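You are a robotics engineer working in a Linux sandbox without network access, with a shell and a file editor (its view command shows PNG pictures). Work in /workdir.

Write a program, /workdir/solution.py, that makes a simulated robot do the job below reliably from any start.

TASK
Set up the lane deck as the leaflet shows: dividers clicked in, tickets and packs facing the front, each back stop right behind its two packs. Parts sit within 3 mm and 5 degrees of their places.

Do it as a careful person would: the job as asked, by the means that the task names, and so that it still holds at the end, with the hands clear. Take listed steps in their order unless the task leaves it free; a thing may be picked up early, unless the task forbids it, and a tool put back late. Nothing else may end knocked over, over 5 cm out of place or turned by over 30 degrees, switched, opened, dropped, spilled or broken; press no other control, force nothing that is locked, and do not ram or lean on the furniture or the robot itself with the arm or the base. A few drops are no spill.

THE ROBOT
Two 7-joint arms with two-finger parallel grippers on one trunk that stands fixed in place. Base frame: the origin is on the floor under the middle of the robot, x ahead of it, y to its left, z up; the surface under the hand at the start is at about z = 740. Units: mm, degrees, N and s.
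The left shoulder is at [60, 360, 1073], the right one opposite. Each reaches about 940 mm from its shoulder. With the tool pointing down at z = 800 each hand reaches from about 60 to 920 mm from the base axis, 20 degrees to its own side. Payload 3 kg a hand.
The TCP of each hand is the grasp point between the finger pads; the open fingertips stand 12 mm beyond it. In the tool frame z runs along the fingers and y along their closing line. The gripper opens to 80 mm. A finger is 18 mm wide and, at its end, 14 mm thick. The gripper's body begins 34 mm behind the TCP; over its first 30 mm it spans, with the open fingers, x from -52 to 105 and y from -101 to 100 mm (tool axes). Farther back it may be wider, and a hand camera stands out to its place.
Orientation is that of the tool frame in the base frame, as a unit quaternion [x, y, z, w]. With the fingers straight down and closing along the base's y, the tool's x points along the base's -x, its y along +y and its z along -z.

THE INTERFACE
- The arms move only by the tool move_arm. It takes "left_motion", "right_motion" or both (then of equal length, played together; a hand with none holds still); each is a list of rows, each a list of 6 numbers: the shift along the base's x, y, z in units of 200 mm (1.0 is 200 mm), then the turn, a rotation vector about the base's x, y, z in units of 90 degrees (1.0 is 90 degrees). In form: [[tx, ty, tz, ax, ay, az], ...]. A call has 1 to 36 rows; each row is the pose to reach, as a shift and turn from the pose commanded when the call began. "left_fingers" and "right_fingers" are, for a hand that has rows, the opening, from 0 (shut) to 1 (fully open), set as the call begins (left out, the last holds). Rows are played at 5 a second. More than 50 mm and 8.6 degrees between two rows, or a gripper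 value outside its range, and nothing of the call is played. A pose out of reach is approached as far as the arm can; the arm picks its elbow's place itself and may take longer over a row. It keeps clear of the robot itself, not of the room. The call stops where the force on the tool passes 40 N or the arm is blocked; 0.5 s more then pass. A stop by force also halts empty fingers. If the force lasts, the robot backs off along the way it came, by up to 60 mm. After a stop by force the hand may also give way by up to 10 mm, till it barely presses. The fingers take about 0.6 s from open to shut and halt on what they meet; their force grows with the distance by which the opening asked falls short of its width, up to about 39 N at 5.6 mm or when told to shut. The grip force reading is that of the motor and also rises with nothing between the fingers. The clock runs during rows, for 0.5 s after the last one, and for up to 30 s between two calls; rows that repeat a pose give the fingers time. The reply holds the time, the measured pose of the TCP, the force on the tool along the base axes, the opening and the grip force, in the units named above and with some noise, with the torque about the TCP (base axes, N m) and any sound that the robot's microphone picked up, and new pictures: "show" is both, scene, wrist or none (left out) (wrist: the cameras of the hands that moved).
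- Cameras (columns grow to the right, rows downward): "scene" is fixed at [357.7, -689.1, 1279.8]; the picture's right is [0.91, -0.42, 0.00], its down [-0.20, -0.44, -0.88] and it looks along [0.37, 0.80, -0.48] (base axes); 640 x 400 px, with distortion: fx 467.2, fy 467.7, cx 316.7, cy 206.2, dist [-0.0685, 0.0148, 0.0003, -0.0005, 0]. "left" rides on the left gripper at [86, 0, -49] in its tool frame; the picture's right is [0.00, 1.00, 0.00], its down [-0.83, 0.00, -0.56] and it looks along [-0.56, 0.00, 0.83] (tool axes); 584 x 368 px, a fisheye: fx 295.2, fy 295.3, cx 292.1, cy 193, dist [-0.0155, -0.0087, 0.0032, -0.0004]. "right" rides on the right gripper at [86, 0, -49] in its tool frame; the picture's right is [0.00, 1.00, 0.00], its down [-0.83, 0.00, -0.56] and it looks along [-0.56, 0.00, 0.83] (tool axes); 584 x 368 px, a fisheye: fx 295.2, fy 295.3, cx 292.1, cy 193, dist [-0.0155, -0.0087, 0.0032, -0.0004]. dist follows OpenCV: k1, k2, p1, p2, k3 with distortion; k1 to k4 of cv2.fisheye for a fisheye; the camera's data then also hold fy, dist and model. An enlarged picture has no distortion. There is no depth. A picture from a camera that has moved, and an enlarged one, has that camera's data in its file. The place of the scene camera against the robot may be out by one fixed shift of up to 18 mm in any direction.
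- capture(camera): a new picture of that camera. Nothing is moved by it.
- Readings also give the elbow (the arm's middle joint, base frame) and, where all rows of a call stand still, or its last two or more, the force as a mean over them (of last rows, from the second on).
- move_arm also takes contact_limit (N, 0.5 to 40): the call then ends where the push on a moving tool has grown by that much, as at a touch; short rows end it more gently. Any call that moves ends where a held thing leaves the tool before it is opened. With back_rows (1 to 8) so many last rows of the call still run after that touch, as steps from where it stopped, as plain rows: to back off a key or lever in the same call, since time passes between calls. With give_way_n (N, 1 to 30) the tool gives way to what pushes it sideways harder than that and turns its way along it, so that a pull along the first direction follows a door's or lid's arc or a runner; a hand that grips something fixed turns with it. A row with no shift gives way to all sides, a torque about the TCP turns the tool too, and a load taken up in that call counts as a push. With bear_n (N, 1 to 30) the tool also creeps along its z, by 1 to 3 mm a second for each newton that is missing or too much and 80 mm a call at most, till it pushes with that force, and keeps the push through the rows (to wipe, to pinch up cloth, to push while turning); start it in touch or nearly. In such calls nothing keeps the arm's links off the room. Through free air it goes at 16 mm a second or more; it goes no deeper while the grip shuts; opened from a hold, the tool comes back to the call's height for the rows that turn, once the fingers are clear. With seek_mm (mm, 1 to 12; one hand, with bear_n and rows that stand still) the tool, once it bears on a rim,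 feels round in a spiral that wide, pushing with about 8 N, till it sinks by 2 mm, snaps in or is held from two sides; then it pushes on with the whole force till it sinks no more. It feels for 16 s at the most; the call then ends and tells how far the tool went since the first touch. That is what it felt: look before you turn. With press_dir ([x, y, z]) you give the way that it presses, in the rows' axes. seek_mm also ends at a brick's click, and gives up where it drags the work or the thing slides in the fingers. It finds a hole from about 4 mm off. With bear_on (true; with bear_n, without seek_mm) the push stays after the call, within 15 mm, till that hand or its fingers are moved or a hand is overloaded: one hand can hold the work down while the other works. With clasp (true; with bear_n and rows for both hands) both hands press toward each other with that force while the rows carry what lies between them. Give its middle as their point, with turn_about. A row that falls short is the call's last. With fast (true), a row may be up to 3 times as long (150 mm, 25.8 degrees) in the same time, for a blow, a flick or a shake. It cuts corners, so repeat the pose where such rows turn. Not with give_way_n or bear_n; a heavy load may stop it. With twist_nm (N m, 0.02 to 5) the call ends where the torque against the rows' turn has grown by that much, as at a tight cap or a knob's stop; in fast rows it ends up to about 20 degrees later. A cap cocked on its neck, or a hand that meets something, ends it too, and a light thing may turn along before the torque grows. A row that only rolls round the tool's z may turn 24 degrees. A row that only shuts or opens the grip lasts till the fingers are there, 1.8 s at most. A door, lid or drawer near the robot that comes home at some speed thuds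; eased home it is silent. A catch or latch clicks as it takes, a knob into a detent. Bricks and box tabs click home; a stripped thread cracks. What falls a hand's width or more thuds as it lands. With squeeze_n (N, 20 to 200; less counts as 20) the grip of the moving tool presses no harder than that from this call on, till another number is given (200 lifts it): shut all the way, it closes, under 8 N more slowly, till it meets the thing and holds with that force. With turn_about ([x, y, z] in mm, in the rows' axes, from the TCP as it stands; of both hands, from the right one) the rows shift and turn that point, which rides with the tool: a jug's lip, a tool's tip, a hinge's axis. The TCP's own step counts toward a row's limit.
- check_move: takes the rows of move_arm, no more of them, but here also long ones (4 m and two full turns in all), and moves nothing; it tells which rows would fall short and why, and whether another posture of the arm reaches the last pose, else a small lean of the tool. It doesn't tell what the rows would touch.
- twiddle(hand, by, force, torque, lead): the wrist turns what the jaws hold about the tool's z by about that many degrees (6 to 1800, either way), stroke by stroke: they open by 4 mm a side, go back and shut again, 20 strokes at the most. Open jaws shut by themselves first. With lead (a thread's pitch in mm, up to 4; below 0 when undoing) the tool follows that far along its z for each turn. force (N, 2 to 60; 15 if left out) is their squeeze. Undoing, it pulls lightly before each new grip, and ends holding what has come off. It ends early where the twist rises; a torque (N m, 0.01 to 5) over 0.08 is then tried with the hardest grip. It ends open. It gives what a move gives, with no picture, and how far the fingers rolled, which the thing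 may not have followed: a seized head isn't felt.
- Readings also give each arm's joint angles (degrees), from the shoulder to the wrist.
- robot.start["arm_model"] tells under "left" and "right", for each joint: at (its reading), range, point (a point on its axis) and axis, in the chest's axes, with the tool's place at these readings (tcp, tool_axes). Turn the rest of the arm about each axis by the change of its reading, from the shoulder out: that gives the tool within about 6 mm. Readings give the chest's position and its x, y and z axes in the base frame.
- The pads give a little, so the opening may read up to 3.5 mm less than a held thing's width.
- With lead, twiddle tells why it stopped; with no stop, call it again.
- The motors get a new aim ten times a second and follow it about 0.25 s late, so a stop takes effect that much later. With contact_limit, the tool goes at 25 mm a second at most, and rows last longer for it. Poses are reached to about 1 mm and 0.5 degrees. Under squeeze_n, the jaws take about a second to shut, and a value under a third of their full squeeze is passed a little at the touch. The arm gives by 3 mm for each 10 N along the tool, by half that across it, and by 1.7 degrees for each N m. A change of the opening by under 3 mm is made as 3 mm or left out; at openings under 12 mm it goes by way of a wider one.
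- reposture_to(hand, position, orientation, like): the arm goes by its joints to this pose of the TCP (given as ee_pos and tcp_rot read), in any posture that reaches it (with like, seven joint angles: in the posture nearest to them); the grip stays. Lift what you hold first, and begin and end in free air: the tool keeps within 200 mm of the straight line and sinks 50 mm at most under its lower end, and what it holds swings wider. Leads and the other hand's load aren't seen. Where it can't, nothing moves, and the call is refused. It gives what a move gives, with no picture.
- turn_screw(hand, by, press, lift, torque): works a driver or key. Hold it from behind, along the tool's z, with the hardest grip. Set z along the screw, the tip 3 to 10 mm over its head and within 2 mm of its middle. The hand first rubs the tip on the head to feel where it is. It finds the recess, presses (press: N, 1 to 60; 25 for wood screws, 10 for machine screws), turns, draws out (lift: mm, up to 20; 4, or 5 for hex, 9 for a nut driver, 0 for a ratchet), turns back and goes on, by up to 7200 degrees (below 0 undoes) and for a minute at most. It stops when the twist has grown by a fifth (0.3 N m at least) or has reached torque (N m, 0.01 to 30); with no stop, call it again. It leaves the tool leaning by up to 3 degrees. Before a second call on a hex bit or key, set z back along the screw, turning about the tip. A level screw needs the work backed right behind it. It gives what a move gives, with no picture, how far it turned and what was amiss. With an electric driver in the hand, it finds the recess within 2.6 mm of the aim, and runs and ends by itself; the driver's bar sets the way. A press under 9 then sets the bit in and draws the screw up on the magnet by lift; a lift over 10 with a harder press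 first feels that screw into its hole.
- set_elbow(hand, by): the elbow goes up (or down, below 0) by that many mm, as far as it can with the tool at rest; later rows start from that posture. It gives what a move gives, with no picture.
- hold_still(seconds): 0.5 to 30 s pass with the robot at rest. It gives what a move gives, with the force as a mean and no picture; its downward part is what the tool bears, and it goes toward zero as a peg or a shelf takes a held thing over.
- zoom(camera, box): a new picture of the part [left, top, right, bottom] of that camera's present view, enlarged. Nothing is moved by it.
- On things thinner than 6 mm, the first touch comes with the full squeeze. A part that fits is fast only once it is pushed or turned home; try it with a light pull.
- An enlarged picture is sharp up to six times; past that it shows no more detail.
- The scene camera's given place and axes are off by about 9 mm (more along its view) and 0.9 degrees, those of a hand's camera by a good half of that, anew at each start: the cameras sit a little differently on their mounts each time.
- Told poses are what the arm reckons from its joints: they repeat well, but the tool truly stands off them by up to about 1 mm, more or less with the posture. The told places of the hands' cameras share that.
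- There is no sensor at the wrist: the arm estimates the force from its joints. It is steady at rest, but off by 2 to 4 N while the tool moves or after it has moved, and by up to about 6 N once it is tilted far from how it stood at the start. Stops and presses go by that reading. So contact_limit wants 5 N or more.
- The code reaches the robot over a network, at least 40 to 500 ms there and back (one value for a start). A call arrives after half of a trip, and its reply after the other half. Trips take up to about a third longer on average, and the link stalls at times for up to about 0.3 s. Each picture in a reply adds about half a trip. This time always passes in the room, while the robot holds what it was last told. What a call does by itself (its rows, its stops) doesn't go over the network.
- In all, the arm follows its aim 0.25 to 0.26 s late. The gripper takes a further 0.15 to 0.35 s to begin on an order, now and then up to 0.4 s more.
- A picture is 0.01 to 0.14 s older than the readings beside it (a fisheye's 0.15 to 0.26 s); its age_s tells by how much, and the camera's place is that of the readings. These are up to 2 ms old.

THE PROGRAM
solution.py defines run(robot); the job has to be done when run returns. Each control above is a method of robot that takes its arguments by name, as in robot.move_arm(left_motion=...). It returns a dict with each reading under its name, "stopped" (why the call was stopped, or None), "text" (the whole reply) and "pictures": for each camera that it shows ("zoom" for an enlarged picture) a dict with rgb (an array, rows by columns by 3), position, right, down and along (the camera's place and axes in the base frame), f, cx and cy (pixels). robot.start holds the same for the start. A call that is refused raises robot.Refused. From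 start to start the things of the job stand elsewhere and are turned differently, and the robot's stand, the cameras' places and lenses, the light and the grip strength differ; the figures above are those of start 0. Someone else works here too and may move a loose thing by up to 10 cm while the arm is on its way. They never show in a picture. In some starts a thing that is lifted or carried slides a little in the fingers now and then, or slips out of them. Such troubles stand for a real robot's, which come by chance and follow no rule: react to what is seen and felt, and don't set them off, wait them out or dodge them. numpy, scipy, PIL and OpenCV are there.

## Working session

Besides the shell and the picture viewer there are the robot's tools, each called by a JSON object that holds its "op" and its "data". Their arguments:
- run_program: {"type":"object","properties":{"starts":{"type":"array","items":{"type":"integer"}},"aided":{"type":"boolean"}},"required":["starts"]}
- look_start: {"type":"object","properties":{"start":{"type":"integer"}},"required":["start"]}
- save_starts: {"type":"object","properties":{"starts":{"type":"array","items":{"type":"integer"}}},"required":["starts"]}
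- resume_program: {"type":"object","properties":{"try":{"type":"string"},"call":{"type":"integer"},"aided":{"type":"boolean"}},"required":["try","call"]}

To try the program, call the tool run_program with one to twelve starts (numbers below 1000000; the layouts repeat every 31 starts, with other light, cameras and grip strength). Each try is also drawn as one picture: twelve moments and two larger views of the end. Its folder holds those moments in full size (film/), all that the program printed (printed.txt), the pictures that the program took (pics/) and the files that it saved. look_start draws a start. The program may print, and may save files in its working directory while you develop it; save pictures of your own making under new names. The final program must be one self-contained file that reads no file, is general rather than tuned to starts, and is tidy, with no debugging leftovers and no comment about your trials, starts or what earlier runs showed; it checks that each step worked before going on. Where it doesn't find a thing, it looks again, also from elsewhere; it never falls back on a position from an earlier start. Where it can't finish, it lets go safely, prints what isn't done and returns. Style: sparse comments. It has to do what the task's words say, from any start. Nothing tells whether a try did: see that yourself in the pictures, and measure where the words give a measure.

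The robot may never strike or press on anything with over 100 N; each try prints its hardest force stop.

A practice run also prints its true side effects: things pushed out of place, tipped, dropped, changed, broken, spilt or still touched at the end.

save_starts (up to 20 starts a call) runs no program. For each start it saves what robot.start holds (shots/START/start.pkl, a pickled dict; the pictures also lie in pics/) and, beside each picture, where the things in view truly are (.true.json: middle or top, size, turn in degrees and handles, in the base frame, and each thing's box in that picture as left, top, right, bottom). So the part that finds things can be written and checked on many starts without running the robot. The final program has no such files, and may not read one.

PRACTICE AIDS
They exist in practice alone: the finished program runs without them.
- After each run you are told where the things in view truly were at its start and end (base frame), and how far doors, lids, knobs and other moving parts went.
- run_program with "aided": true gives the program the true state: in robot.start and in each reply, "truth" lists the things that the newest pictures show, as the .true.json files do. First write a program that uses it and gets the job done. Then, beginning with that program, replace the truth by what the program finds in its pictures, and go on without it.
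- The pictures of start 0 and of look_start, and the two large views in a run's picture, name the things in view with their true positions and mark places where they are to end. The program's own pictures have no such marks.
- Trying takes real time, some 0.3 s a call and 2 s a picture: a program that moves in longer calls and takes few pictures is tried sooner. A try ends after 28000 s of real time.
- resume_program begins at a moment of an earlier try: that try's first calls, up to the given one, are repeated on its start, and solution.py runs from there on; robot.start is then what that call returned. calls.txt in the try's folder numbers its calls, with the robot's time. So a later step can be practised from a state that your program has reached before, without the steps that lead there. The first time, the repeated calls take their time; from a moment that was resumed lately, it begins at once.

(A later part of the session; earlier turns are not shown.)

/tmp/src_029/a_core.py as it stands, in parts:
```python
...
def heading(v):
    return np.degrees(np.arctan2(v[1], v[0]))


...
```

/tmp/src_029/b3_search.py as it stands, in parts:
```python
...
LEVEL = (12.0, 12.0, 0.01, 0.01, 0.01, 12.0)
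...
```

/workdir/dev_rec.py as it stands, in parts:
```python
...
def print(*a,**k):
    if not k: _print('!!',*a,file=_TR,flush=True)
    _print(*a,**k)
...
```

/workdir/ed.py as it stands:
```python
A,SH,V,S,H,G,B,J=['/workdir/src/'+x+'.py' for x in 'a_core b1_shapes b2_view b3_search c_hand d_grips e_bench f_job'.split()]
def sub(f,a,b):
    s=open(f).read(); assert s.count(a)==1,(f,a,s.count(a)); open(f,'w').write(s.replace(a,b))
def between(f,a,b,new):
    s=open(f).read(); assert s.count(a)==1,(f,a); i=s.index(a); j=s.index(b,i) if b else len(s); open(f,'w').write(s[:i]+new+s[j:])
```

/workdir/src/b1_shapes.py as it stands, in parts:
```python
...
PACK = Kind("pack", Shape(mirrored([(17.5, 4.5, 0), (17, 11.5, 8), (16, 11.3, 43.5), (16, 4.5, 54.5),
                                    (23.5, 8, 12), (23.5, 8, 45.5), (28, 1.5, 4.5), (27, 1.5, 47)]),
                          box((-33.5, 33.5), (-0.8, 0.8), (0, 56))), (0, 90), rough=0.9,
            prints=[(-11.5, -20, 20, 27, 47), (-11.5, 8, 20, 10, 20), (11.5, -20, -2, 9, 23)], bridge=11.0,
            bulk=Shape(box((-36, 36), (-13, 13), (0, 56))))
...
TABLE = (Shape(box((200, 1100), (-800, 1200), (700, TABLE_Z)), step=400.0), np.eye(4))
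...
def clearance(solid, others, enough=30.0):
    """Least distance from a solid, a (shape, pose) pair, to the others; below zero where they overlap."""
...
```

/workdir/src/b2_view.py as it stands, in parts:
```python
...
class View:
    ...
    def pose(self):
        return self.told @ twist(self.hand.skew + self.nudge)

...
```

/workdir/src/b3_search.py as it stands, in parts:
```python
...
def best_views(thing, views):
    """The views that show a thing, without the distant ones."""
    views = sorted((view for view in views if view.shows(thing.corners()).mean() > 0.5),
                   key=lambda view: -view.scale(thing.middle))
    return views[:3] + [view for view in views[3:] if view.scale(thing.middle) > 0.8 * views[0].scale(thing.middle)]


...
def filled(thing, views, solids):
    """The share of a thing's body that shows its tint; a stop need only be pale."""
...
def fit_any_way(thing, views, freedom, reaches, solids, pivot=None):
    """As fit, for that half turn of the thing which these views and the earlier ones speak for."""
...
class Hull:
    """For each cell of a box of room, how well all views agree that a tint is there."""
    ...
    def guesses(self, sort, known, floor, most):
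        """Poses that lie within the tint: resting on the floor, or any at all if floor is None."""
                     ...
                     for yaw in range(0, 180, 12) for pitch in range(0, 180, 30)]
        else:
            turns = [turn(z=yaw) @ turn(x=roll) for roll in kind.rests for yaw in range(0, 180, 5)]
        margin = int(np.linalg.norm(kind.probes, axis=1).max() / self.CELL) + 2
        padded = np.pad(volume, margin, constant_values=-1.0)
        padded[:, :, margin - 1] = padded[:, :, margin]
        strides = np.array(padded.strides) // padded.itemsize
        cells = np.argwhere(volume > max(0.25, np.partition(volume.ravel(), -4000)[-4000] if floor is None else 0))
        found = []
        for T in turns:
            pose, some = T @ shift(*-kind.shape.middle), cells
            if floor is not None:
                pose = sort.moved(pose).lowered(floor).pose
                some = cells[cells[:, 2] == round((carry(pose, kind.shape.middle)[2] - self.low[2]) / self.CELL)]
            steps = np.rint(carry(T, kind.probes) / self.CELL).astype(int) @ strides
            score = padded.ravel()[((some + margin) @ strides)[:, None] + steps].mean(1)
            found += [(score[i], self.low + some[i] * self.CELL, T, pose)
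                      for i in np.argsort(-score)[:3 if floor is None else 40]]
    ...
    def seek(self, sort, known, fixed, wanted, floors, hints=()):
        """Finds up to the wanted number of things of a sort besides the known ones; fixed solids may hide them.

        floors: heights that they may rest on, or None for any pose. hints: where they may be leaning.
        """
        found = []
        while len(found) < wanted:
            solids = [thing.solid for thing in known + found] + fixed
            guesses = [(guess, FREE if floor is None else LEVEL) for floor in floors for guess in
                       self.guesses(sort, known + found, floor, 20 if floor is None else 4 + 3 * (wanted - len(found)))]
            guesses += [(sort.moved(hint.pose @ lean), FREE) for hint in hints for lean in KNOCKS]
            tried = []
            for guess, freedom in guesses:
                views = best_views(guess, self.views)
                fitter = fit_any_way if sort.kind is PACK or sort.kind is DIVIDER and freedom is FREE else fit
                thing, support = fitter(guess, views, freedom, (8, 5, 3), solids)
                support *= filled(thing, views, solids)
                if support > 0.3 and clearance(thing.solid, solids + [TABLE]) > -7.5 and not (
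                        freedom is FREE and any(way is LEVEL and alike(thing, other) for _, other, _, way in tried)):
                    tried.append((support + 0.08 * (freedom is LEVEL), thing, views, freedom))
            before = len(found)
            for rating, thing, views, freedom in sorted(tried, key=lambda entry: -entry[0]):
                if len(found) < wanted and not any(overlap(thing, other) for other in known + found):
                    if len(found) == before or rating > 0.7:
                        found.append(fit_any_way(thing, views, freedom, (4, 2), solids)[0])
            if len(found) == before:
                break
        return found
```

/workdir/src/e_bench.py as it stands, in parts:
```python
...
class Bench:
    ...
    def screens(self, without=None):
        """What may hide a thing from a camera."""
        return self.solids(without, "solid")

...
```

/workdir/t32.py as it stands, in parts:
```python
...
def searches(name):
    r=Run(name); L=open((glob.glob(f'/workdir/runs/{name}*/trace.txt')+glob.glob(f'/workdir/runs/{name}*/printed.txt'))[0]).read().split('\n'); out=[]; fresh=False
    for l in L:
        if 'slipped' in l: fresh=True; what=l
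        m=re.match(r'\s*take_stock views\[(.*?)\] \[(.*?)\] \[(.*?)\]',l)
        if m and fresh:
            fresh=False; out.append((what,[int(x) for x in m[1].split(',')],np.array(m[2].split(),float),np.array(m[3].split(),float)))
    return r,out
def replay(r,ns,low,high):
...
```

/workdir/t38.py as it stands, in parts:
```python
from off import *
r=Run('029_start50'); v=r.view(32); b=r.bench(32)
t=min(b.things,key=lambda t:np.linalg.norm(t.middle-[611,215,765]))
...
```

View /workdir/v/a.png

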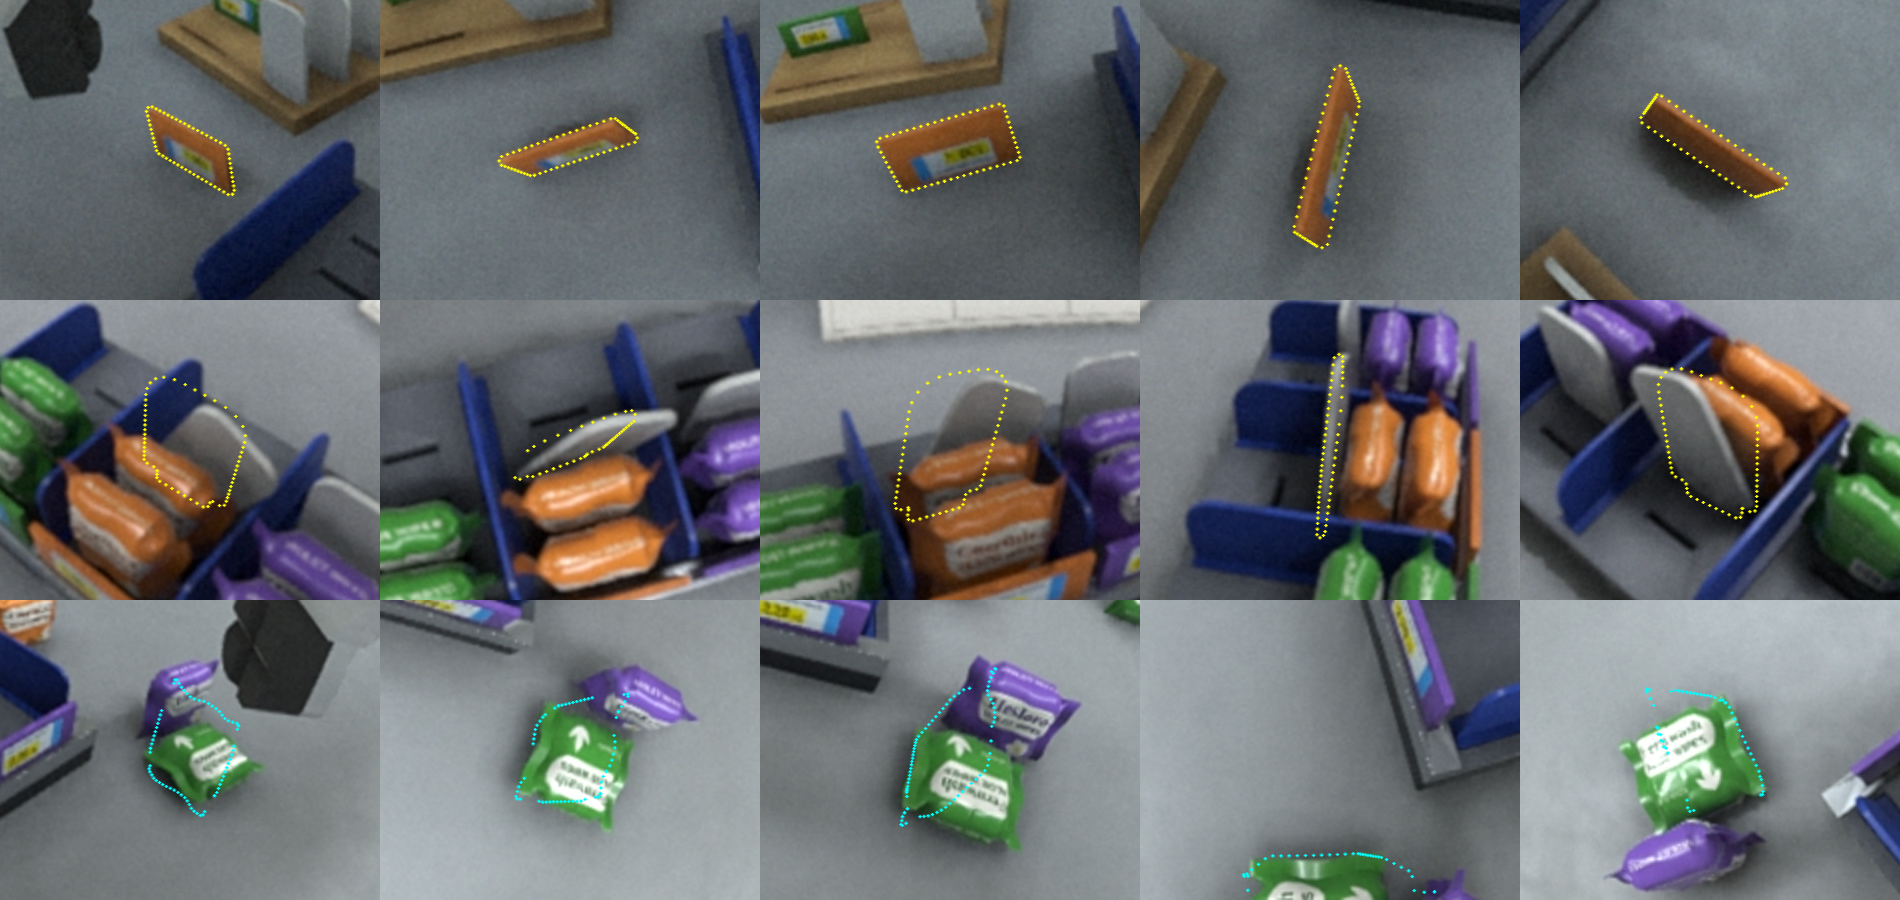

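```bash
cd /workdir && cat > e1.py <<'EOF'
from ed import *
sub(S,'''clearance(thing.solid, solids + [TABLE]) > -7.5 and not (''','''clearance(thing.solid, solids + [TABLE]) > -sunk and not (''')
sub(S,'''        found = []
        while len(found) < wanted:''','''        found, sunk = [], 7.5 if sort.kind is PACK else 11.0
        while len(found) < wanted:''')
EOF
python3 e1.py; cat > t39.py <<'EOF'
from t32 import *
for name,k in (('029_start48',2),('029_start50',1)):
    r,S=searches(name); b,V,new,T,dt=replay(r,*S[k][1:]); print([(str(t),t.middle) for t in b.things if t.kind is PACK]); print([(x['name'][:6],x['centre'],x['yaw'],x['tilt']) for x in T if 'pack' in x['name']])
    t=new[-1]; b.things.remove(t); low,high=S[k][2:]; print(low,high)
    h=Hull(V,(*low,742),(*high,865),b.leaflet)
    for g in h.guesses(t,b.things,740,7):
        vs=best_views(g,V); s,sup=fit_any_way(g,vs,LEVEL,(8,5,3),b.screens()); print(len(vs),g.middle,round(heading(g.pose[:,0])),s.middle,round(sup,2),round(filled(s,vs,b.screens()),2),round(clearance(s.solid,b.screens()),1))
EOF
python3 t39.py
```

```text
[('violet pack', array([ 784.17, -256.24,  768.  ])), ('violet pack', array([ 580.86, -249.56,  768.  ])), ('orange pack', array([ 728.41, -234.39,  768.  ])), ('green pack', array([ 762.45, -428.79,  768.  ])), ('orange pack', array([626.97, -41.25, 795.37])), ('green pack', array([ 549.23, -210.49,  770.39]))]
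[('aloe m', [544.0, -230.0, 753.0], 81.0, 90), ('aloe m', [763.0, -428.0, 768.0], -81.0, 0), ('peach ', [729.0, -233.0, 768.0], -100.0, 0), ('peach ', [628.0, -39.0, 796.0], -90.0, 0), ('violet', [784.0, -255.0, 768.0], -92.0, 0), ('violet', [587.0, -251.0, 768.0], -99.0, 0)]
[ 367.6 -232. ] [747.6 148. ]
3 [ 551.6 -212.   768. ] 150 [ 551.6  -215.17  768.  ] 0.41 0.77 -11.0
3 [ 539.6 -208.   768. ] 0 [ 540.37 -210.68  768.  ] 0.28 0.73 7.3
3 [ 539.6 -204.   768. ] 160 [ 548.8  -209.87  768.  ] 0.25 0.72 -0.7
3 [ 543.6 -212.   768. ] 20 [ 544.67 -217.7   768.  ] 0.36 0.6 6.5
3 [ 555.6 -212.   768. ] 175 [ 547.4  -209.62  768.  ] 0.25 0.7 1.6
3 [ 547.6 -208.   768. ] 130 [ 549.92 -215.4   768.  ] 0.34 0.76 -9.7
3 [ 567.6 -216.   768. ] 150 [ 573.15 -218.76  768.  ] 0.35 0.49 -11.2
[('violet pack', array([ 738.73, -202.06,  768.  ])), ('orange pack', array([ 690.93, -221.03,  768.  ])), ('orange pack', array([ 468.71, -284.42,  768.  ])), ('green pack', array([ 723.58, -313.75,  768.  ])), ('violet pack', array([ 604.53, -180.24,  751.5 ])), ('green pack', array([ 590.61, -282.83,  764.58]))]
[('aloe m', [582.0, -292.0, 753.0], 140.0, 90), ('aloe m', [723.0, -313.0, 768.0], 45.0, 0), ('peach ', [690.0, -220.0, 768.0], -86.0, 0), ('peach ', [469.0, -284.0, 768.0], -66.0, 0), ('violet', [738.0, -201.0, 768.0], -90.0, 0), ('violet', [603.0, -180.0, 753.0], 160.0, 90)]
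[ 390.  -286.3] [770.   93.7]
3 [ 582.  -274.3  768. ] 160 [ 586.93 -277.23  768.  ] 0.21 0.74 30.0
3 [ 582.  -278.3  768. ] 0 [ 577.79 -282.12  768.  ] 0.19 0.65 30.0
3 [ 582.  -266.3  768. ] 140 [ 581.47 -257.96  768.  ] 0.12 0.37 27.9
3 [ 574.  -274.3  768. ] 20 [ 571.75 -276.71  768.  ] 0.25 0.63 30.0
3 [ 598.  -278.3  768. ] 145 [ 592.49 -280.33  768.  ] 0.39 0.77 30.0
3 [ 566.  -278.3  768. ] 0 [ 560.5  -277.66  768.  ] 0.2 0.67 30.0
3 [ 566.  -278.3  768. ] 50 [ 569.54 -273.87  768.  ] 0.26 0.68 30.0
```

```bash
cd /workdir && wc -l src/*.py && cat mk.sh && ls runs | tail -20 && cat src/a_core.py
```

```text
  121 src/a_core.py
  188 src/b1_shapes.py
  338 src/b2_view.py
  177 src/b3_search.py
  190 src/c_hand.py
   85 src/d_grips.py
  236 src/e_bench.py
  660 src/f_job.py
 1995 total
#!/bin/bash
cd /workdir; cat src/*.py dev_rec.py ${1:-exp.py} > solution.py; python3 -m py_compile solution.py
025_start36
025_start40
026_start32
026_start33
026_start34
026_start36
027_start33
027_start38
027_start39
027_start41
028_start116
028_start64
028_start65
028_start70
029_start42
029_start44
029_start48
029_start50
029_start52
029_start58
"""Sets up the lane deck: dividers, price fences, two rows of packs, back stops."""
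from collections import Counter
from functools import lru_cache
from itertools import product

import cv2
import numpy as np
from scipy.ndimage import gaussian_filter1d
from scipy.spatial import ConvexHull
from scipy.spatial.transform import Rotation

# Poses are 4x4 matrices in the base frame; mm, degrees, N.
X, Y, Z = np.eye(3)
FINGERS_DOWN = np.diag([-1.0, 1.0, -1.0, 1.0])
TIP = 12.0
TABLE_Z = 740.0


class Trouble(Exception):
    """A step did not work; near: where things may now lie otherwise than thought."""

    def __init__(self, text, near=None):
        super().__init__(text)
        self.near = near


def shift(x=0.0, y=0.0, z=0.0):
    T = np.eye(4)
    T[:3, 3] = x, y, z
    return T


def turn(x=0.0, y=0.0, z=0.0):
    T = np.eye(4)
    T[:3, :3] = cv2.Rodrigues(np.radians([x, y, z]))[0]
    return T


def frame(point, z, y):
    T = shift(*point)
    T[:3, :3] = np.c_[np.cross(y, z), y, z]
    return T


def twist(v):
    return shift(*v[:3]) @ turn(*v[3:6])


def inv(T):
    U = np.eye(4)
    U[:3, :3] = T[:3, :3].T
    U[:3, 3] = -T[:3, :3].T @ T[:3, 3]
    return U


def carry(T, points):
    return np.asarray(points, float) @ T[:3, :3].T + T[:3, 3]


def rotvec(T):
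    return Rotation.from_matrix(T[:3, :3]).as_rotvec(degrees=True)


def apart(A, B):
    return np.linalg.norm(A[:3, 3] - B[:3, 3]), np.linalg.norm(rotvec(inv(A) @ B))


def heading(v):
    return np.degrees(np.arctan2(v[1], v[0]))


def wrap(angle, middle=0.0):
    return (angle - middle + 180.0) % 360.0 - 180.0 + middle


def unit(v):
    return v / (np.linalg.norm(v, axis=-1, keepdims=True) + 1e-12)


def tool(point, yaw, pitch=0.0):
    """Fingers down; at yaw 0 the camera looks along +x, and pitch tips its view down."""
    return shift(*point) @ turn(z=yaw) @ turn(y=pitch) @ FINGERS_DOWN


def at_height(T, z):
    return shift(z=z - T[2, 3]) @ T


def solve(residuals, x, rounds=2):
    """Gauss-Newton; residuals(x) gives (measurements, priors), the former weighted robustly."""
    for _ in range(rounds):
        n = len(residuals(x)[0])
        r = np.concatenate(residuals(x))
        J = np.array([np.concatenate(residuals(x + 1e-3 * e)) - r for e in np.eye(len(x))]).T / 1e-3
        step, w = np.zeros(len(x)), np.ones(len(r))
        for softness in (8.0, 4.0, 2.0, 2.0):
            w[:n] = 1.0 / (1.0 + ((r + J @ step)[:n] / softness) ** 2)
            step = np.linalg.solve(J.T @ (J * w[:, None]) + 1e-9 * np.eye(len(x)), -J.T @ (w * r))
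        x = x + step
    return x


def told_pose(picture):
    T = shift(*picture["position"])
    u, _, vt = np.linalg.svd(np.array([picture["right"], picture["down"], picture["along"]], float).T)
    T[:3, :3] = u @ vt
    return T


def lens(picture, local):
    """Pixels of points given in the camera's own axes."""
    x, y, z = local[..., 0], local[..., 1], local[..., 2]
    if picture.get("model") == "fisheye":
        r = np.hypot(x, y) + 1e-9
        t = np.minimum(np.arctan2(r, z), 1.5)
        k = picture["dist"]
        s = t * (1 + t * t * (k[0] + t * t * (k[1] + t * t * (k[2] + t * t * k[3])))) / r
    else:
        s = 1.0 / np.maximum(z, 1.0)
    return np.stack([picture["cx"] + picture["f"] * x * s,
                     picture["cy"] + picture.get("fy", picture["f"]) * y * s], -1)
```

```bash
cd /workdir && cat src/b1_shapes.py src/b2_view.py
```

```text
# ---------------------------------------------------------------- shapes

def box(x, y, z):
    return np.array([[a, b, c] for a in x for b in y for c in z], float)


def plate(half, thick, low, high, radii):
    """An upright plate along x whose two top corners are rounded."""
    profile = [(-half, low), (half, low)]
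    for side, r in zip((-1, 1), radii):
        profile += [(side * (half - r + r * np.cos(a)), high - r + r * np.sin(a))
                    for a in np.linspace(0, np.pi / 2, 5)]
    return np.array([[x, y, z] for x, z in profile for y in (-thick / 2, thick / 2)])


def mirrored(points):
    return np.unique([[a * x, b * y, z] for x, y, z in points for a in (-1, 1) for b in (-1, 1)], axis=0)


class Shape:
    """A union of convex pieces, with its edges cut into short lengths.

    rims: lines that stand in for the edges of the last piece, a thin sheet in the xz plane.
    """

    def __init__(self, *pieces, step=4.0, rims=()):
        self.pieces, self.planes = pieces, []
        edges = []

        def add(a, b, one, other):
            n = max(1, int(round(np.linalg.norm(b - a) / step)))
            edges.extend([*(a + (m + 0.5) * (b - a) / n), *(b - a) / n, *one, *other, number] for m in range(n))

        for number, points in enumerate(pieces):
            hull = ConvexHull(points)
            self.planes.append(np.unique(hull.equations.round(5), axis=0))
            for i, k in np.ndindex(hull.neighbors.shape) if points is not pieces[-1] or not rims else ():
                one, other = hull.equations[[i, hull.neighbors[i, k]], :3]
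                if hull.neighbors[i, k] > i and one @ other < 0.9999:
                    add(*points[np.delete(hull.simplices[i], k)], one, other)
        for rim in rims:
            for a, b in zip(rim, rim[1:]):
                out = 1e-4 * np.cross(Y, b - a)
                add(a, b, out + Y, out - Y)
        edges = np.array(edges)
        self.point, self.run, self.one, self.other = (edges[:, k:k + 3] for k in (0, 3, 6, 9))
        self.piece = edges[:, 12].astype(int)
        self.corners = np.vstack(pieces)
        self.middle = (self.corners.min(0) + self.corners.max(0)) / 2
        self.radius = np.linalg.norm(self.corners - self.middle, axis=1).max()
        centres = np.array([points.mean(0) for points in pieces])[self.piece]
        self.skin = np.vstack([self.point, self.corners, (self.point + centres)[::4] / 2])

    def depth(self, points):
        """Distance of points from the shape (a lower bound); below zero inside."""
        return np.min([(points @ p[:, :3].T + p[:, 3]).max(1) for p in self.planes], axis=0)

    def crossed(self, eye, points, reach=1.0, grown=0.0, skip=None):
        """Whether the sight lines from the eye to reach times as far as the points meet the shape."""
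        hit = np.zeros(len(points), bool)
        for number, planes in enumerate(self.planes):
            height = planes[:, :3] @ eye + planes[:, 3] - grown
            if height.max() <= 0:
                continue
            rate = (points - eye) @ planes[:, :3].T
            t = -height / np.where(np.abs(rate) < 1e-9, 1e-9, rate)
            enter = np.where(rate < 0, t, 0.0).max(1)
            leave = np.where(rate >= 0, t, reach).min(1)
            hit |= (enter < np.minimum(leave, reach)) & (True if skip is None else skip != number)
        return hit


class Kind:
    """A sort of thing. Its frame: x along it, z up from its foot; its front looks along -y.

    rests: rolls about x at which it stays on a table. prints: white patches as (y, x, x, z, z).
    bridge: half the widest gap in its colour. bulk: the room that it takes up, if not its shape.
    """

    def __init__(self, name, shape, rests=(0,), rough=0.15, prints=(), bridge=0.0, bulk=None):
        self.name, self.shape, self.bulk = name, shape, bulk or shape
        self.rests, self.rough, self.prints, self.bridge = rests, rough, prints, bridge
        self.half, _, self.height = self.bulk.corners.max(0)
        inner = shape.point - shape.middle
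        inner = np.vstack([inner - np.clip(inner, -2.0, 2.0), 0.5 * inner])
        probes = [np.zeros(3)]
        while len(probes) < 28:
            probes.append(inner[np.linalg.norm(inner[:, None] - probes, axis=2).min(1).argmax()])
        self.probes = np.array(probes)


def pouch(*seals):
    """A pack with the wavy rims of its two seals, each given by its span of z and its x and y from the foot up."""
    rims = []
    for span, x, y in seals:
        rim, inward = np.c_[x, y, np.linspace(*span, len(x))], 5.0 * np.sign(x[0]) * X
        rim = np.vstack([rim[0] * [1, 0.6, 1] - inward, rim, rim[-1] * [1, 0.6, 1] - inward])
        rims.append(rim if x[0] > 0 else rim[::-1])
    return Shape(*PACK.shape.pieces, step=3.3, rims=rims)


DIVIDER = Kind("divider", Shape(box((-58.7, 58.7), (-7, 7), (0, 9.5)), plate(58.7, 3, 9.5, 51, (10, 20))), (0, 97, -97))
FENCE = Kind("price fence", Shape(box((-36, 36), (-2, 2), (0, 40))), (90,), prints=[(-2, -22, 22, 19, 34)], bridge=9.0)
STOP = Kind("back stop", Shape(plate(23, 3, 11, 84, (14, 14)), box((-15, 15), (-1.5, 1.5), (0, 11))), (90,))
PACK = Kind("pack", Shape(mirrored([(17.5, 4.5, 0), (17, 11.5, 8), (16, 11.3, 43.5), (16, 4.5, 54.5),
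                                    (23.5, 8, 12), (23.5, 8, 45.5), (28, 1.5, 4.5), (27, 1.5, 47)]),
                          box((-33.5, 33.5), (-0.8, 0.8), (0, 56))), (0, 90), rough=0.9,
            prints=[(-11.5, -20, 20, 27, 47), (-11.5, 8, 20, 10, 20), (11.5, -20, -2, 9, 23)], bridge=11.0,
            bulk=Shape(box((-36, 36), (-13, 13), (0, 56))))
POUCHES = {
    "green": pouch(((-0.3, 55.6), (-35.7, -32.8, -34.1, -34.6, -32.5, -34.2, -37), (1.3, 0.8, -2, -1.4, 1.4, 0.7, -2)),
                   ((-0.2, 53.9), (33.2, 34.7, 33, 32.3, 33.5, 34.5, 33.3), (2.4, 1.6, -1.4, -0.3, 1.8, 2.2, -0.7))),
    "orange": pouch(((-0.5, 54.2), (-34.7, -32.8, -34.3, -33.6, -31.6, -34.3, -36.2), (1.7, 3, 2.4, 4.6, 8.2, 7.2, 0)),
                    ((-1, 55.8), (33.2, 34, 34.3, 31.2, 33.2, 34.9, 33.5), (5.3, 7.4, 2.2, -1, 2.6, 5, 3.3))),
    "violet": pouch(((-0.5, 55), (-33.6, -33.9, -34.5, -32.5, -32.5, -35.3, -34.3), (3, -0.5, -1.6, 1.6, 3.5, 1.2, 1)),
                    ((-0.4, 54), (35.9, 35, 32, 33, 34.7, 32.9, 34.3), (1.2, -1.6, -2.1, 0.5, 0.6, -2.3, -1.3)))}
RACK = Kind("rack", Shape(box((-94.5, 94.5), (-56, 56), (0, 16)), step=6.0), rough=0.4, bridge=28.0)
RACK_SLOTS = [(x, y, 6.0) for x in (-46.0, 64.0) for y in (-40.0, 0.0, 40.0)]
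LEAFLET = Kind("leaflet", Shape(np.array([[x, y, z] for x in (-212, 212) for y, z in ((0, 0), (143, 264), (143, 0))]),
                                step=12.0), rough=0.8)
TABLE = (Shape(box((200, 1100), (-800, 1200), (700, TABLE_Z)), step=400.0), np.eye(4))

# The deck's frame: x to the back, y to the left, z up from the floor of its lanes.
DECK_HEIGHT = 28.0
RAIL = Shape(box((-75, -61), (-136, 136), (-DECK_HEIGHT, 3.5)), step=8.0)
DECK = Shape(box((-61, 66), (-136, 136), (-DECK_HEIGHT, -0.5)), *RAIL.pieces, step=8.0)
GROOVES = (-120.0, -40.0, 40.0, 120.0)
LANES = {"green": 80.0, "orange": 0.0, "violet": -80.0}
FENCE_X, PACK_X, STOP_X = -68.0, (-46.0, -18.0), 0.0


def hole_rims():
    """Rims of the deck's holes: point, run, and direction away from the hole."""
    holes = [(0.0, y, -0.4, 59.8, 7.5) for y in GROOVES]
    for y in LANES.values():
        holes += [(STOP_X, y, -0.4, 2.25, 15.55), (STOP_X + 28, y, -0.4, 2.25, 15.55), (FENCE_X, y, 3.6, 2.75, 36.7)]
    rims = []
    for x, y, z, *halves in holes:
        for axis in (0, 1):
            out, run = np.eye(3)[axis], np.eye(3)[1 - axis]
            span = max(halves[1 - axis] - 1.5, 1.0)
            n = int(np.ceil(span / 5.0))
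            for side in ((1,) if halves[axis] > 50 else (-1, 1)):
                for k in range(n):
                    point = [x, y, z] + side * halves[axis] * out + ((2 * k + 1) / n - 1) * span * run
                    rims.append([*point, *(2 * span / n * run), *(side * out)])
    return np.array(rims)


RIMS = hole_rims()
LEAFLET_EDGE = np.array([[x, 0, 0, 10, 0, 0, 0, 1, 0] for x in range(-205, 206, 10)], float)


@lru_cache(maxsize=None)
def gripper(gap):
    """The hand in its tool frame."""
    pieces = [box((-20, 20), (-101, 101), (-105, -34)), box((-50, 50), (-50, 50), (-230, -95)),
              box((82, 118), (-17, 17), (-76, -33)), box((20, 82), (-8, 8), (-110, -55)),
              box((-54, -20), (-17, 17), (-95, -42))]
    for side in (-1, 1):
        inner = side * gap / 2
        pad = box((-9, 9), (inner, inner + side * 14.5), (-7, TIP))
        shank = np.vstack([box((-9, 9), (inner + side * 6, inner + side * 14.5), (-7,)),
                           box((-11, 11), (inner + side * 14, inner + side * 27), (-24, -34))])
        pieces += [pad, shank]
    return Shape(*pieces, step=6.0)


def clearance(solid, others, enough=30.0):
    """Least distance from a solid, a (shape, pose) pair, to the others; below zero where they overlap."""
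    shape, back = solid[0], inv(solid[1])
    for other, pose in others:
        T = back @ pose
        if shape.depth(carry(T, other.middle[None]))[0] - other.radius < enough:
            enough = min(enough, shape.depth(carry(T, other.skin)).min(), other.depth(carry(inv(T), shape.skin)).min())
    return enough


def hidden(eye, points, solids, grown=1.0):
    hit = np.zeros(len(points), bool)
    for shape, pose in solids:
        back = inv(pose)
        start, ends = carry(back, eye), carry(back, points)
        if np.linalg.norm(np.cross(unit(ends - start), shape.middle - start), axis=1).min(initial=1e9) < shape.radius:
            hit |= shape.crossed(start, ends, 0.995, grown)
    return hit


# ---------------------------------------------------------------- seeing

# Hue from, hue to, least and most saturation.
TINTS = {"blue": (208, 247, 0.33, 1.0), "violet": (249, 300, 0.25, 1.0), "green": (80, 160, 0.24, 1.0),
         "orange": (8, 31, 0.36, 1.0), "wood": (27.5, 44, 0.25, 0.66)}


class Thing:
    """odds: what speaks for each of its flips, against the way round that it is taken to be."""

    def __init__(self, kind, colour, pose, odds=(0.0, 0.0, 0.0, 0.0)):
        self.kind, self.colour, self.pose, self.odds = kind, colour, pose, odds
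        self.place, self.clicked, self.checked = None, False, False

    @property
    def sure(self):
        return not self.kind.prints or max(self.odds[1:]) < -0.25

    @property
    def tint(self):
        return "deep orange" if self.kind is FENCE and self.colour == "orange" else self.colour

    @property
    def solid(self):
        return POUCHES[self.colour] if self.kind is PACK else self.kind.shape, self.pose

    @property
    def bulk(self):
        return self.kind.bulk, self.pose

    @property
    def middle(self):
        return carry(self.pose, self.kind.shape.middle)

    @property
    def upright(self):
        return self.pose[2, 2] > 0.9

    def corners(self, margin=0.0):
        points = carry(self.pose, self.kind.shape.corners)
        return (points[:, None] + box(*[(-margin, margin)] * 3)).reshape(-1, 3)

    def moved(self, pose):
        return Thing(self.kind, self.colour, pose, self.odds)

    def flips(self):
        """The thing, and the three half turns of it that fill the same room."""
        middle = shift(*self.kind.shape.middle)
        return [self.moved(self.pose @ middle @ turn(*axis) @ inv(middle))
                for axis in ((0, 0, 0), (0, 0, 180), (180, 0, 0), (0, 180, 0))]

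    def ways(self):
        """The half turns that count as the same."""
        return self.flips()[:2] if self.kind is STOP else [self]

    def stood(self):
        """The same, set straight on its foot if it leans only a little."""
        if self.pose[2, 2] < 0.99:
            return self
        return self.moved(shift(*self.pose[:3, 3]) @ turn(z=heading(self.pose[:, 0])))

    def clamped(self):
        """Of a thing given in the tool frame: the same, squarely between the pads."""
        side = self.pose[:3, np.abs(self.pose[1, :3]).argmax()]
        thing = self.moved(turn(*np.degrees(np.cross(side, np.sign(side[1]) * Y))) @ self.pose)
        return self.moved(shift(y=-thing.middle[1]) @ thing.pose)

    def lowered(self, floor):
        return self.moved(shift(z=floor - self.corners()[:, 2].min()) @ self.pose)

    def __str__(self):
        return f"{self.colour} {self.kind.name}" if self.colour in LANES else self.kind.name


class View:
    """A picture from a hand's camera; hands lists the grippers' solids at that moment."""

    def __init__(self, picture, hand, hands=()):
        self.picture, self.hand, self.hands = picture, hand, list(hands)
        self.told = told_pose(picture)
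        self.nudge = np.zeros(6)
        self.size = np.array(picture["rgb"].shape[1::-1])
        rgb = cv2.GaussianBlur(picture["rgb"].astype(np.float32), (0, 0), 0.7)
        few = rgb[::4, ::4].reshape(-1, 3)
        plain = few[(np.ptp(few, axis=1) < 0.2 * few.max(1)) & (few.max(1) > 50) & (few.max(1) < 235)]
        grey = np.median(plain, axis=0) if len(plain) > 300 else np.ones(3)
        self.rgb = rgb * (grey.mean() / grey).astype(np.float32)
        self.masks = {}

    @property
    def pose(self):
        return self.told @ twist(self.hand.skew + self.nudge)

    def project(self, points):
        return lens(self.picture, carry(inv(self.pose), points))

    def shows(self, points, border=3.0):
        uv = self.project(points)
        inside = ((uv > border) & (uv < self.size - 1 - border)).all(-1)
        ahead = unit(carry(inv(self.pose), points))[..., 2]
        return inside & (ahead > (0.56 if self.picture.get("model") == "fisheye" else 0.2))

    def sample(self, image, points):
        uv = self.project(points).astype(np.float32)
        flat = uv.reshape(len(uv), -1, 2)
        values = cv2.remap(image, flat[..., 0], flat[..., 1], cv2.INTER_LINEAR, borderMode=cv2.BORDER_REPLICATE)
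        return values.reshape(uv.shape[:-1] + image.shape[2:])

    def scale(self, points):
        """Pixels for each mm at these points."""
        local = carry(inv(self.pose), points)
        far = np.linalg.norm(local, axis=-1) if self.picture.get("model") == "fisheye" else local[..., 2]
        return self.picture["f"] / np.maximum(far, 10.0)

    def hidden(self, points, solids, grown=1.0):
        return hidden(self.pose[:3, 3], points, [*solids, *self.hands], grown)

    def mask(self, tint):
        if tint not in self.masks:
            h, s, v = cv2.split(cv2.cvtColor(self.rgb / 255, cv2.COLOR_RGB2HSV))
            if tint == "white":
                floor = cv2.medianBlur(cv2.resize(np.uint8(np.clip(v, 0, 1) * 255), None, fx=0.25, fy=0.25), 45)
                found = (s < 0.2) & (v * 255 > 1.13 * cv2.resize(floor, tuple(self.size)))
            elif tint == "pale":
                found = s < 0.25
            elif tint == "deep orange":
                found = (self.mask("orange") > 0) & (h < 22.5 + 9.0 * s)
            else:
                low, high, pale, deep = TINTS[tint]
                found = (h > low) & (h < high) & (s > pale) & (s <= deep) & (s * v > 0.045)
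            self.masks[tint] = found.astype(np.float32)
        return self.masks[tint]

    def paint(self, solid):
        image = np.zeros(self.size[::-1], np.uint8)
        shape, pose = solid
        for number, piece in enumerate(shape.pieces):
            points = carry(pose, np.vstack([piece, shape.point[shape.piece == number]]))
            if carry(inv(self.pose), points)[:, 2].min() > 10.0:
                uv = np.clip(self.project(points), -2e3, 2e3)
                cv2.fillConvexPoly(image, cv2.convexHull(np.int32(uv * 8)), 1, shift=3)
        return image > 0

    def edges(self, points, runs, outs, reach, tint):
        """Seeks the picture's edges beside model edges.

        Gives for each the normal of the plane through the camera and the edge found (camera axes),
        whether one was found, and whether the tint covers both sides, which hides it.
        """
        across = unit(np.cross(runs, points - self.pose[:3, 3]))
        across *= np.where((across * outs).sum(1) < 0, -1.0, 1.0)[:, None]
        scale = self.scale(points)
        pitch = np.maximum(reach / 16.0, 0.35 / scale)
        steps = np.arange(-24, 25)[None, :] * pitch[:, None]
        grid = (points[:, None, None] + steps[:, :, None, None] * across[:, None, None]
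                + np.linspace(-0.4, 0.4, 5)[None, None, :, None] * runs[:, None, None])
        blur = max(1.0, 0.8 / np.median(pitch * scale))
        slope = gaussian_filter1d(self.sample(self.rgb, grid).mean(2), blur, axis=1, order=1)
        strength = slope.mean(2) if tint == "hole" else np.sqrt((slope ** 2).mean(2))
        score, merged = strength * blur / 1.5, np.zeros(len(points), bool)
        if tint not in (None, "hole"):
            share = self.sample(self.mask(tint), grid).mean(2)
            fall = -gaussian_filter1d(share, 2 * blur, axis=1, order=1) * 5 * blur
            score = 2.5 * score * np.clip(fall, 0, 1) * (fall > 0.3)
            merged = share[:, 16:40].mean(1) > 0.9
        limit = np.maximum(reach, 2.5 / scale)[:, None]
        score = np.where(np.abs(steps) <= limit, score * (1 - 0.4 * (steps / limit) ** 2), 0.0)
        rows = np.arange(len(points))
        best = score[:, 3:-3].argmax(1) + 3
        found = score[rows, best] > 1.0
        best += strength[rows[:, None], best[:, None] + np.arange(-2, 3)].argmax(1) - 2
        a, b, c = (strength[rows, best + k] for k in (-1, 0, 1))
        found &= (b >= a) & (b >= c)
        offset = steps[rows, best] + pitch * np.clip(0.5 * (a - c) / (a - 2 * b + c - 1e-9), -1, 1)
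        back = inv(self.pose)
        normal = unit(np.cross(runs @ back[:3, :3].T, carry(back, points + offset[:, None] * across)))
        return normal, found, merged


def outline(view, thing, solids, creases=False):
    """The model edges of a thing that should show in a view."""
    shape, pose = thing.solid
    eye = carry(inv(pose), view.pose[:3, 3])
    sight = unit(eye - shape.point)
    one, other = (sight * shape.one).sum(1), (sight * shape.other).sum(1)
    keep = (one > 0) != (other > 0)
    if creases:
        keep |= (one > 0.15) & (other > 0.15) & ((shape.one * shape.other).sum(1) < 0.5)
    keep &= np.linalg.norm(np.cross(unit(shape.run), sight), axis=1) > 0.25
    x, y, z = shape.point.T
    for side, left, right, low, high in thing.kind.prints if thing.kind is PACK else ():
        keep &= ~((y / side > 0.5) & (x > left - 6) & (x < right + 6) & (z > low - 2) & (z < high + 2))
    index = np.nonzero(keep)[0]
    index = index[~shape.crossed(eye, shape.point[index], 2.0, 0.05, shape.piece[index])]
    points = carry(pose, shape.point[index])
    return index[view.shows(points) & ~view.hidden(points, solids)]


def measure(thing, views, solids, reach, tint):
    """For each view: model points, planes that they should lie in, spread, and edges in view."""
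    shape, turned = thing.solid[0], thing.pose[:3, :3].T
    rough = np.where(shape.piece == 1, min(thing.kind.rough, 0.4), thing.kind.rough)
    marks = []
    for view in views:
        index = outline(view, thing, solids, creases=tint is None)
        if len(index):
            points = carry(thing.pose, shape.point[index])
            outs = (shape.one[index] + shape.other[index]) @ turned
            normal, found, merged = view.edges(points, shape.run[index] @ turned, outs, reach, tint)
            spread = np.hypot(rough[index], 0.4 / view.scale(points))
            marks.append((inv(view.pose), shape.point[index][found], normal[found], spread[found],
                          (found | ~merged).sum()))
    return marks


def misfit(marks, pose):
    return np.concatenate([np.zeros(0)] + [(carry(back @ pose, points) * normal).sum(1) / spread
                                           for back, points, normal, spread, _ in marks])


def fit(thing, views, freedom, reaches, solids=(), pivot=None):
    """Fits a thing's outline to the views; gives it, and the share of its outline that matches.

    freedom: spread of shifts and turns along the axes of pivot (by default, the base's at its middle).
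    A plate that stands in a slot may always lean.
    """
    tint = None if thing.kind is STOP else thing.tint
    if pivot is None and thing.kind in (FENCE, STOP) and thing.upright:
        pivot, freedom = thing.stood().pose @ shift(z=5.0), np.maximum(freedom, (0, 0, 0, 3.0, 0, 0))
    pivot = shift(*thing.middle) if pivot is None else pivot
    local, freedom = inv(pivot) @ thing.pose, np.array(freedom, float)
    x, marks = np.zeros(6), []
    for reach in reaches:
        marks = measure(thing, views, solids, reach, tint)
        if sum(len(mark[1]) for mark in marks) < 6:
            return thing, 0.0
        loose = max(1.0, reach / (8 * np.median(np.concatenate([mark[3] for mark in marks]))))
        x = solve(lambda v: (misfit(marks, pivot @ twist(v) @ local) / loose, 2 * v / freedom), x, 1)
        thing = thing.moved(pivot @ twist(x) @ local)
    matched = np.exp(-0.5 * (misfit(marks, thing.pose) / 3.0) ** 2).sum()
    return thing, matched / max(sum(mark[4] for mark in marks), 15)


def spot(views, pose, marks, span, yaws, solids=(), rises=(0.0,)):
    """Slides and turns a pattern of dark-to-light edges over its plane; gives the best pose and its match."""
    cell, best = 2.0, (0.0, pose)
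    n = (np.array(span) / cell).astype(int)
    sides = [np.rint((marks[:, :2] + side * 2.0 * marks[:, 6:8]) / cell).astype(int) for side in (-1, 1)]
    edge = np.abs(sides).max((0, 1))
    xs, ys = (np.arange(-m, m + 1) * cell for m in n + edge)
    lights = [np.log(view.rgb.mean(2) + 8) for view in views]
    free = [~view.hidden(carry(pose, marks[:, :3]), solids) if solids else np.ones(len(marks), bool) for view in views]
    for yaw, rise in product(yaws, rises):
        plane, score = pose @ shift(z=rise) @ turn(z=yaw), np.zeros(2 * n + 1, np.float32)
        for z in np.unique(marks[:, 2]):
            cells = carry(plane, np.stack(np.meshgrid(xs, ys, [z], indexing="ij"), -1)[:, :, 0])
            for view, light, usable in zip(views, lights, free):
                plan = np.where(view.shows(cells), view.sample(light, cells), np.nan)
                for k in np.nonzero(usable & (marks[:, 2] == z))[0]:
                    dark, bright = (plan[i:i + len(score), j:j + score.shape[1]] for i, j in (s[k] + edge for s in sides))
                    score += np.fmin(np.fmax(bright - dark, 0.0), 0.25)
        match = score.max() / (0.25 * max(np.sum(free), 10))
        if match > best[0]:
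            best = (match, plane @ shift(*(np.unravel_index(score.argmax(), score.shape) - n) * cell))
    return best[1], best[0]


def rim_marks(view, deck, reach, solids, anchors=()):
    """Deck points found in a view, the planes that they should lie in, their spread, and the edges in view.

    Besides the holes' rims these are the outlines of anchors, the places where dividers sit fast.
    """
    fast = [place.moved(deck @ place.pose) for place in anchors]
    marks, count = [(np.zeros((0, 3)), np.zeros((0, 3)), np.zeros(0))], 0
    for place, thing in zip(anchors, fast):
        screens = [*solids, (DECK, deck), *(other.solid for other in fast if other is not thing)]
        for _, points, normal, spread, shown in measure(thing, [view], screens, reach, thing.tint):
            marks.append((carry(place.pose, points[::3]), normal[::3], 1.5 * spread[::3]))
            count += (shown + 2) // 3
    points = carry(deck, RIMS[:, :3])
    rims = RIMS[view.shows(points) & ~view.hidden(points, [*solids, *(thing.solid for thing in fast)], 2.0)]
    if len(rims):
        points, turned = carry(deck, rims[:, :3]), deck[:3, :3].T
        normal, found, _ = view.edges(points, rims[:, 3:6] @ turned, rims[:, 6:9] @ turned, reach, "hole")
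        marks.append((rims[found, :3], normal[found], np.hypot(0.15, 0.3 / view.scale(points[found]))))
    return *map(np.concatenate, zip(*marks)), count + len(rims)


def rim_misfit(camera, deck, marks):
    return (carry(inv(camera) @ deck, marks[0]) * marks[1]).sum(1) / marks[2]


SKEW = np.array([8.0, 8.0, 16.0, 1.0, 1.0, 1.0])
WOBBLE = np.array([0.3, 0.3, 0.3, 0.05, 0.05, 0.05])


def register(views, deck, reaches, solids=(), anchors=(), loose=(3.0, 3.0, 0.01, 1.0), wobble=WOBBLE, hands=()):
    """Fits the deck's pose, each view's own small error and, for the given hands, the camera's mounting.

    Gives the deck's pose and the share of the rims in view that match.
    """
    first = 4 + 6 * len(hands)
    spread = np.r_[loose, np.tile(SKEW, len(hands)), np.tile(wobble, len(views))]
    x = np.r_[np.zeros(4), np.ravel([hand.skew for hand in hands]), np.ravel([view.nudge for view in views])]

    def apply(v):
        for hand, skew in zip(hands, v[4:first].reshape(-1, 6)):
            hand.skew = skew
        for view, nudge in zip(views, v[first:].reshape(-1, 6)):
            view.nudge = nudge
        return deck @ shift(*v[:3]) @ turn(z=v[3])

    def errors(v):
        pose = apply(v)
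        return np.concatenate([rim_misfit(view.pose, pose, mark) for view, mark in zip(views, marks)])

    for reach in reaches:
        pose = apply(x)
        marks = [rim_marks(view, pose, reach, solids, anchors) for view in views]
        x = solve(lambda v: (errors(v) / max(1.0, reach / 1.2), 2 * v / spread), x, 2)
    return apply(x), (np.abs(errors(x)) < 3.5).sum() / max(sum(mark[3] for mark in marks), 20)


def calibrate(views, deck):
    """Finds the deck's pose together with the mounting errors of the cameras that took the views."""
    good = []
    for view in views:
        seen = spot([view], deck, RIMS, (60, 60), np.arange(-4.5, 5, 1.5), rises=range(-28, 29, 7))[0]
        error = inv(view.pose) @ deck @ inv(seen) @ view.pose
        view.nudge = np.r_[error[:3, 3], rotvec(error)]
        if register([view], deck, (4, 2.5, 1.5, 1.2), loose=[0.01] * 4, wobble=3 * SKEW)[1] > 0.75:
            good.append(view)
    hands = list({view.hand for view in views})
    if any(sum(view.hand is hand for view in good) < 3 for hand in hands):
        raise Trouble("the deck's holes do not show in the pictures")
    return register(good, deck, (1.2, 1.2), loose=(30.0, 30.0, 0.7, 10.0), hands=hands)[0]
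```

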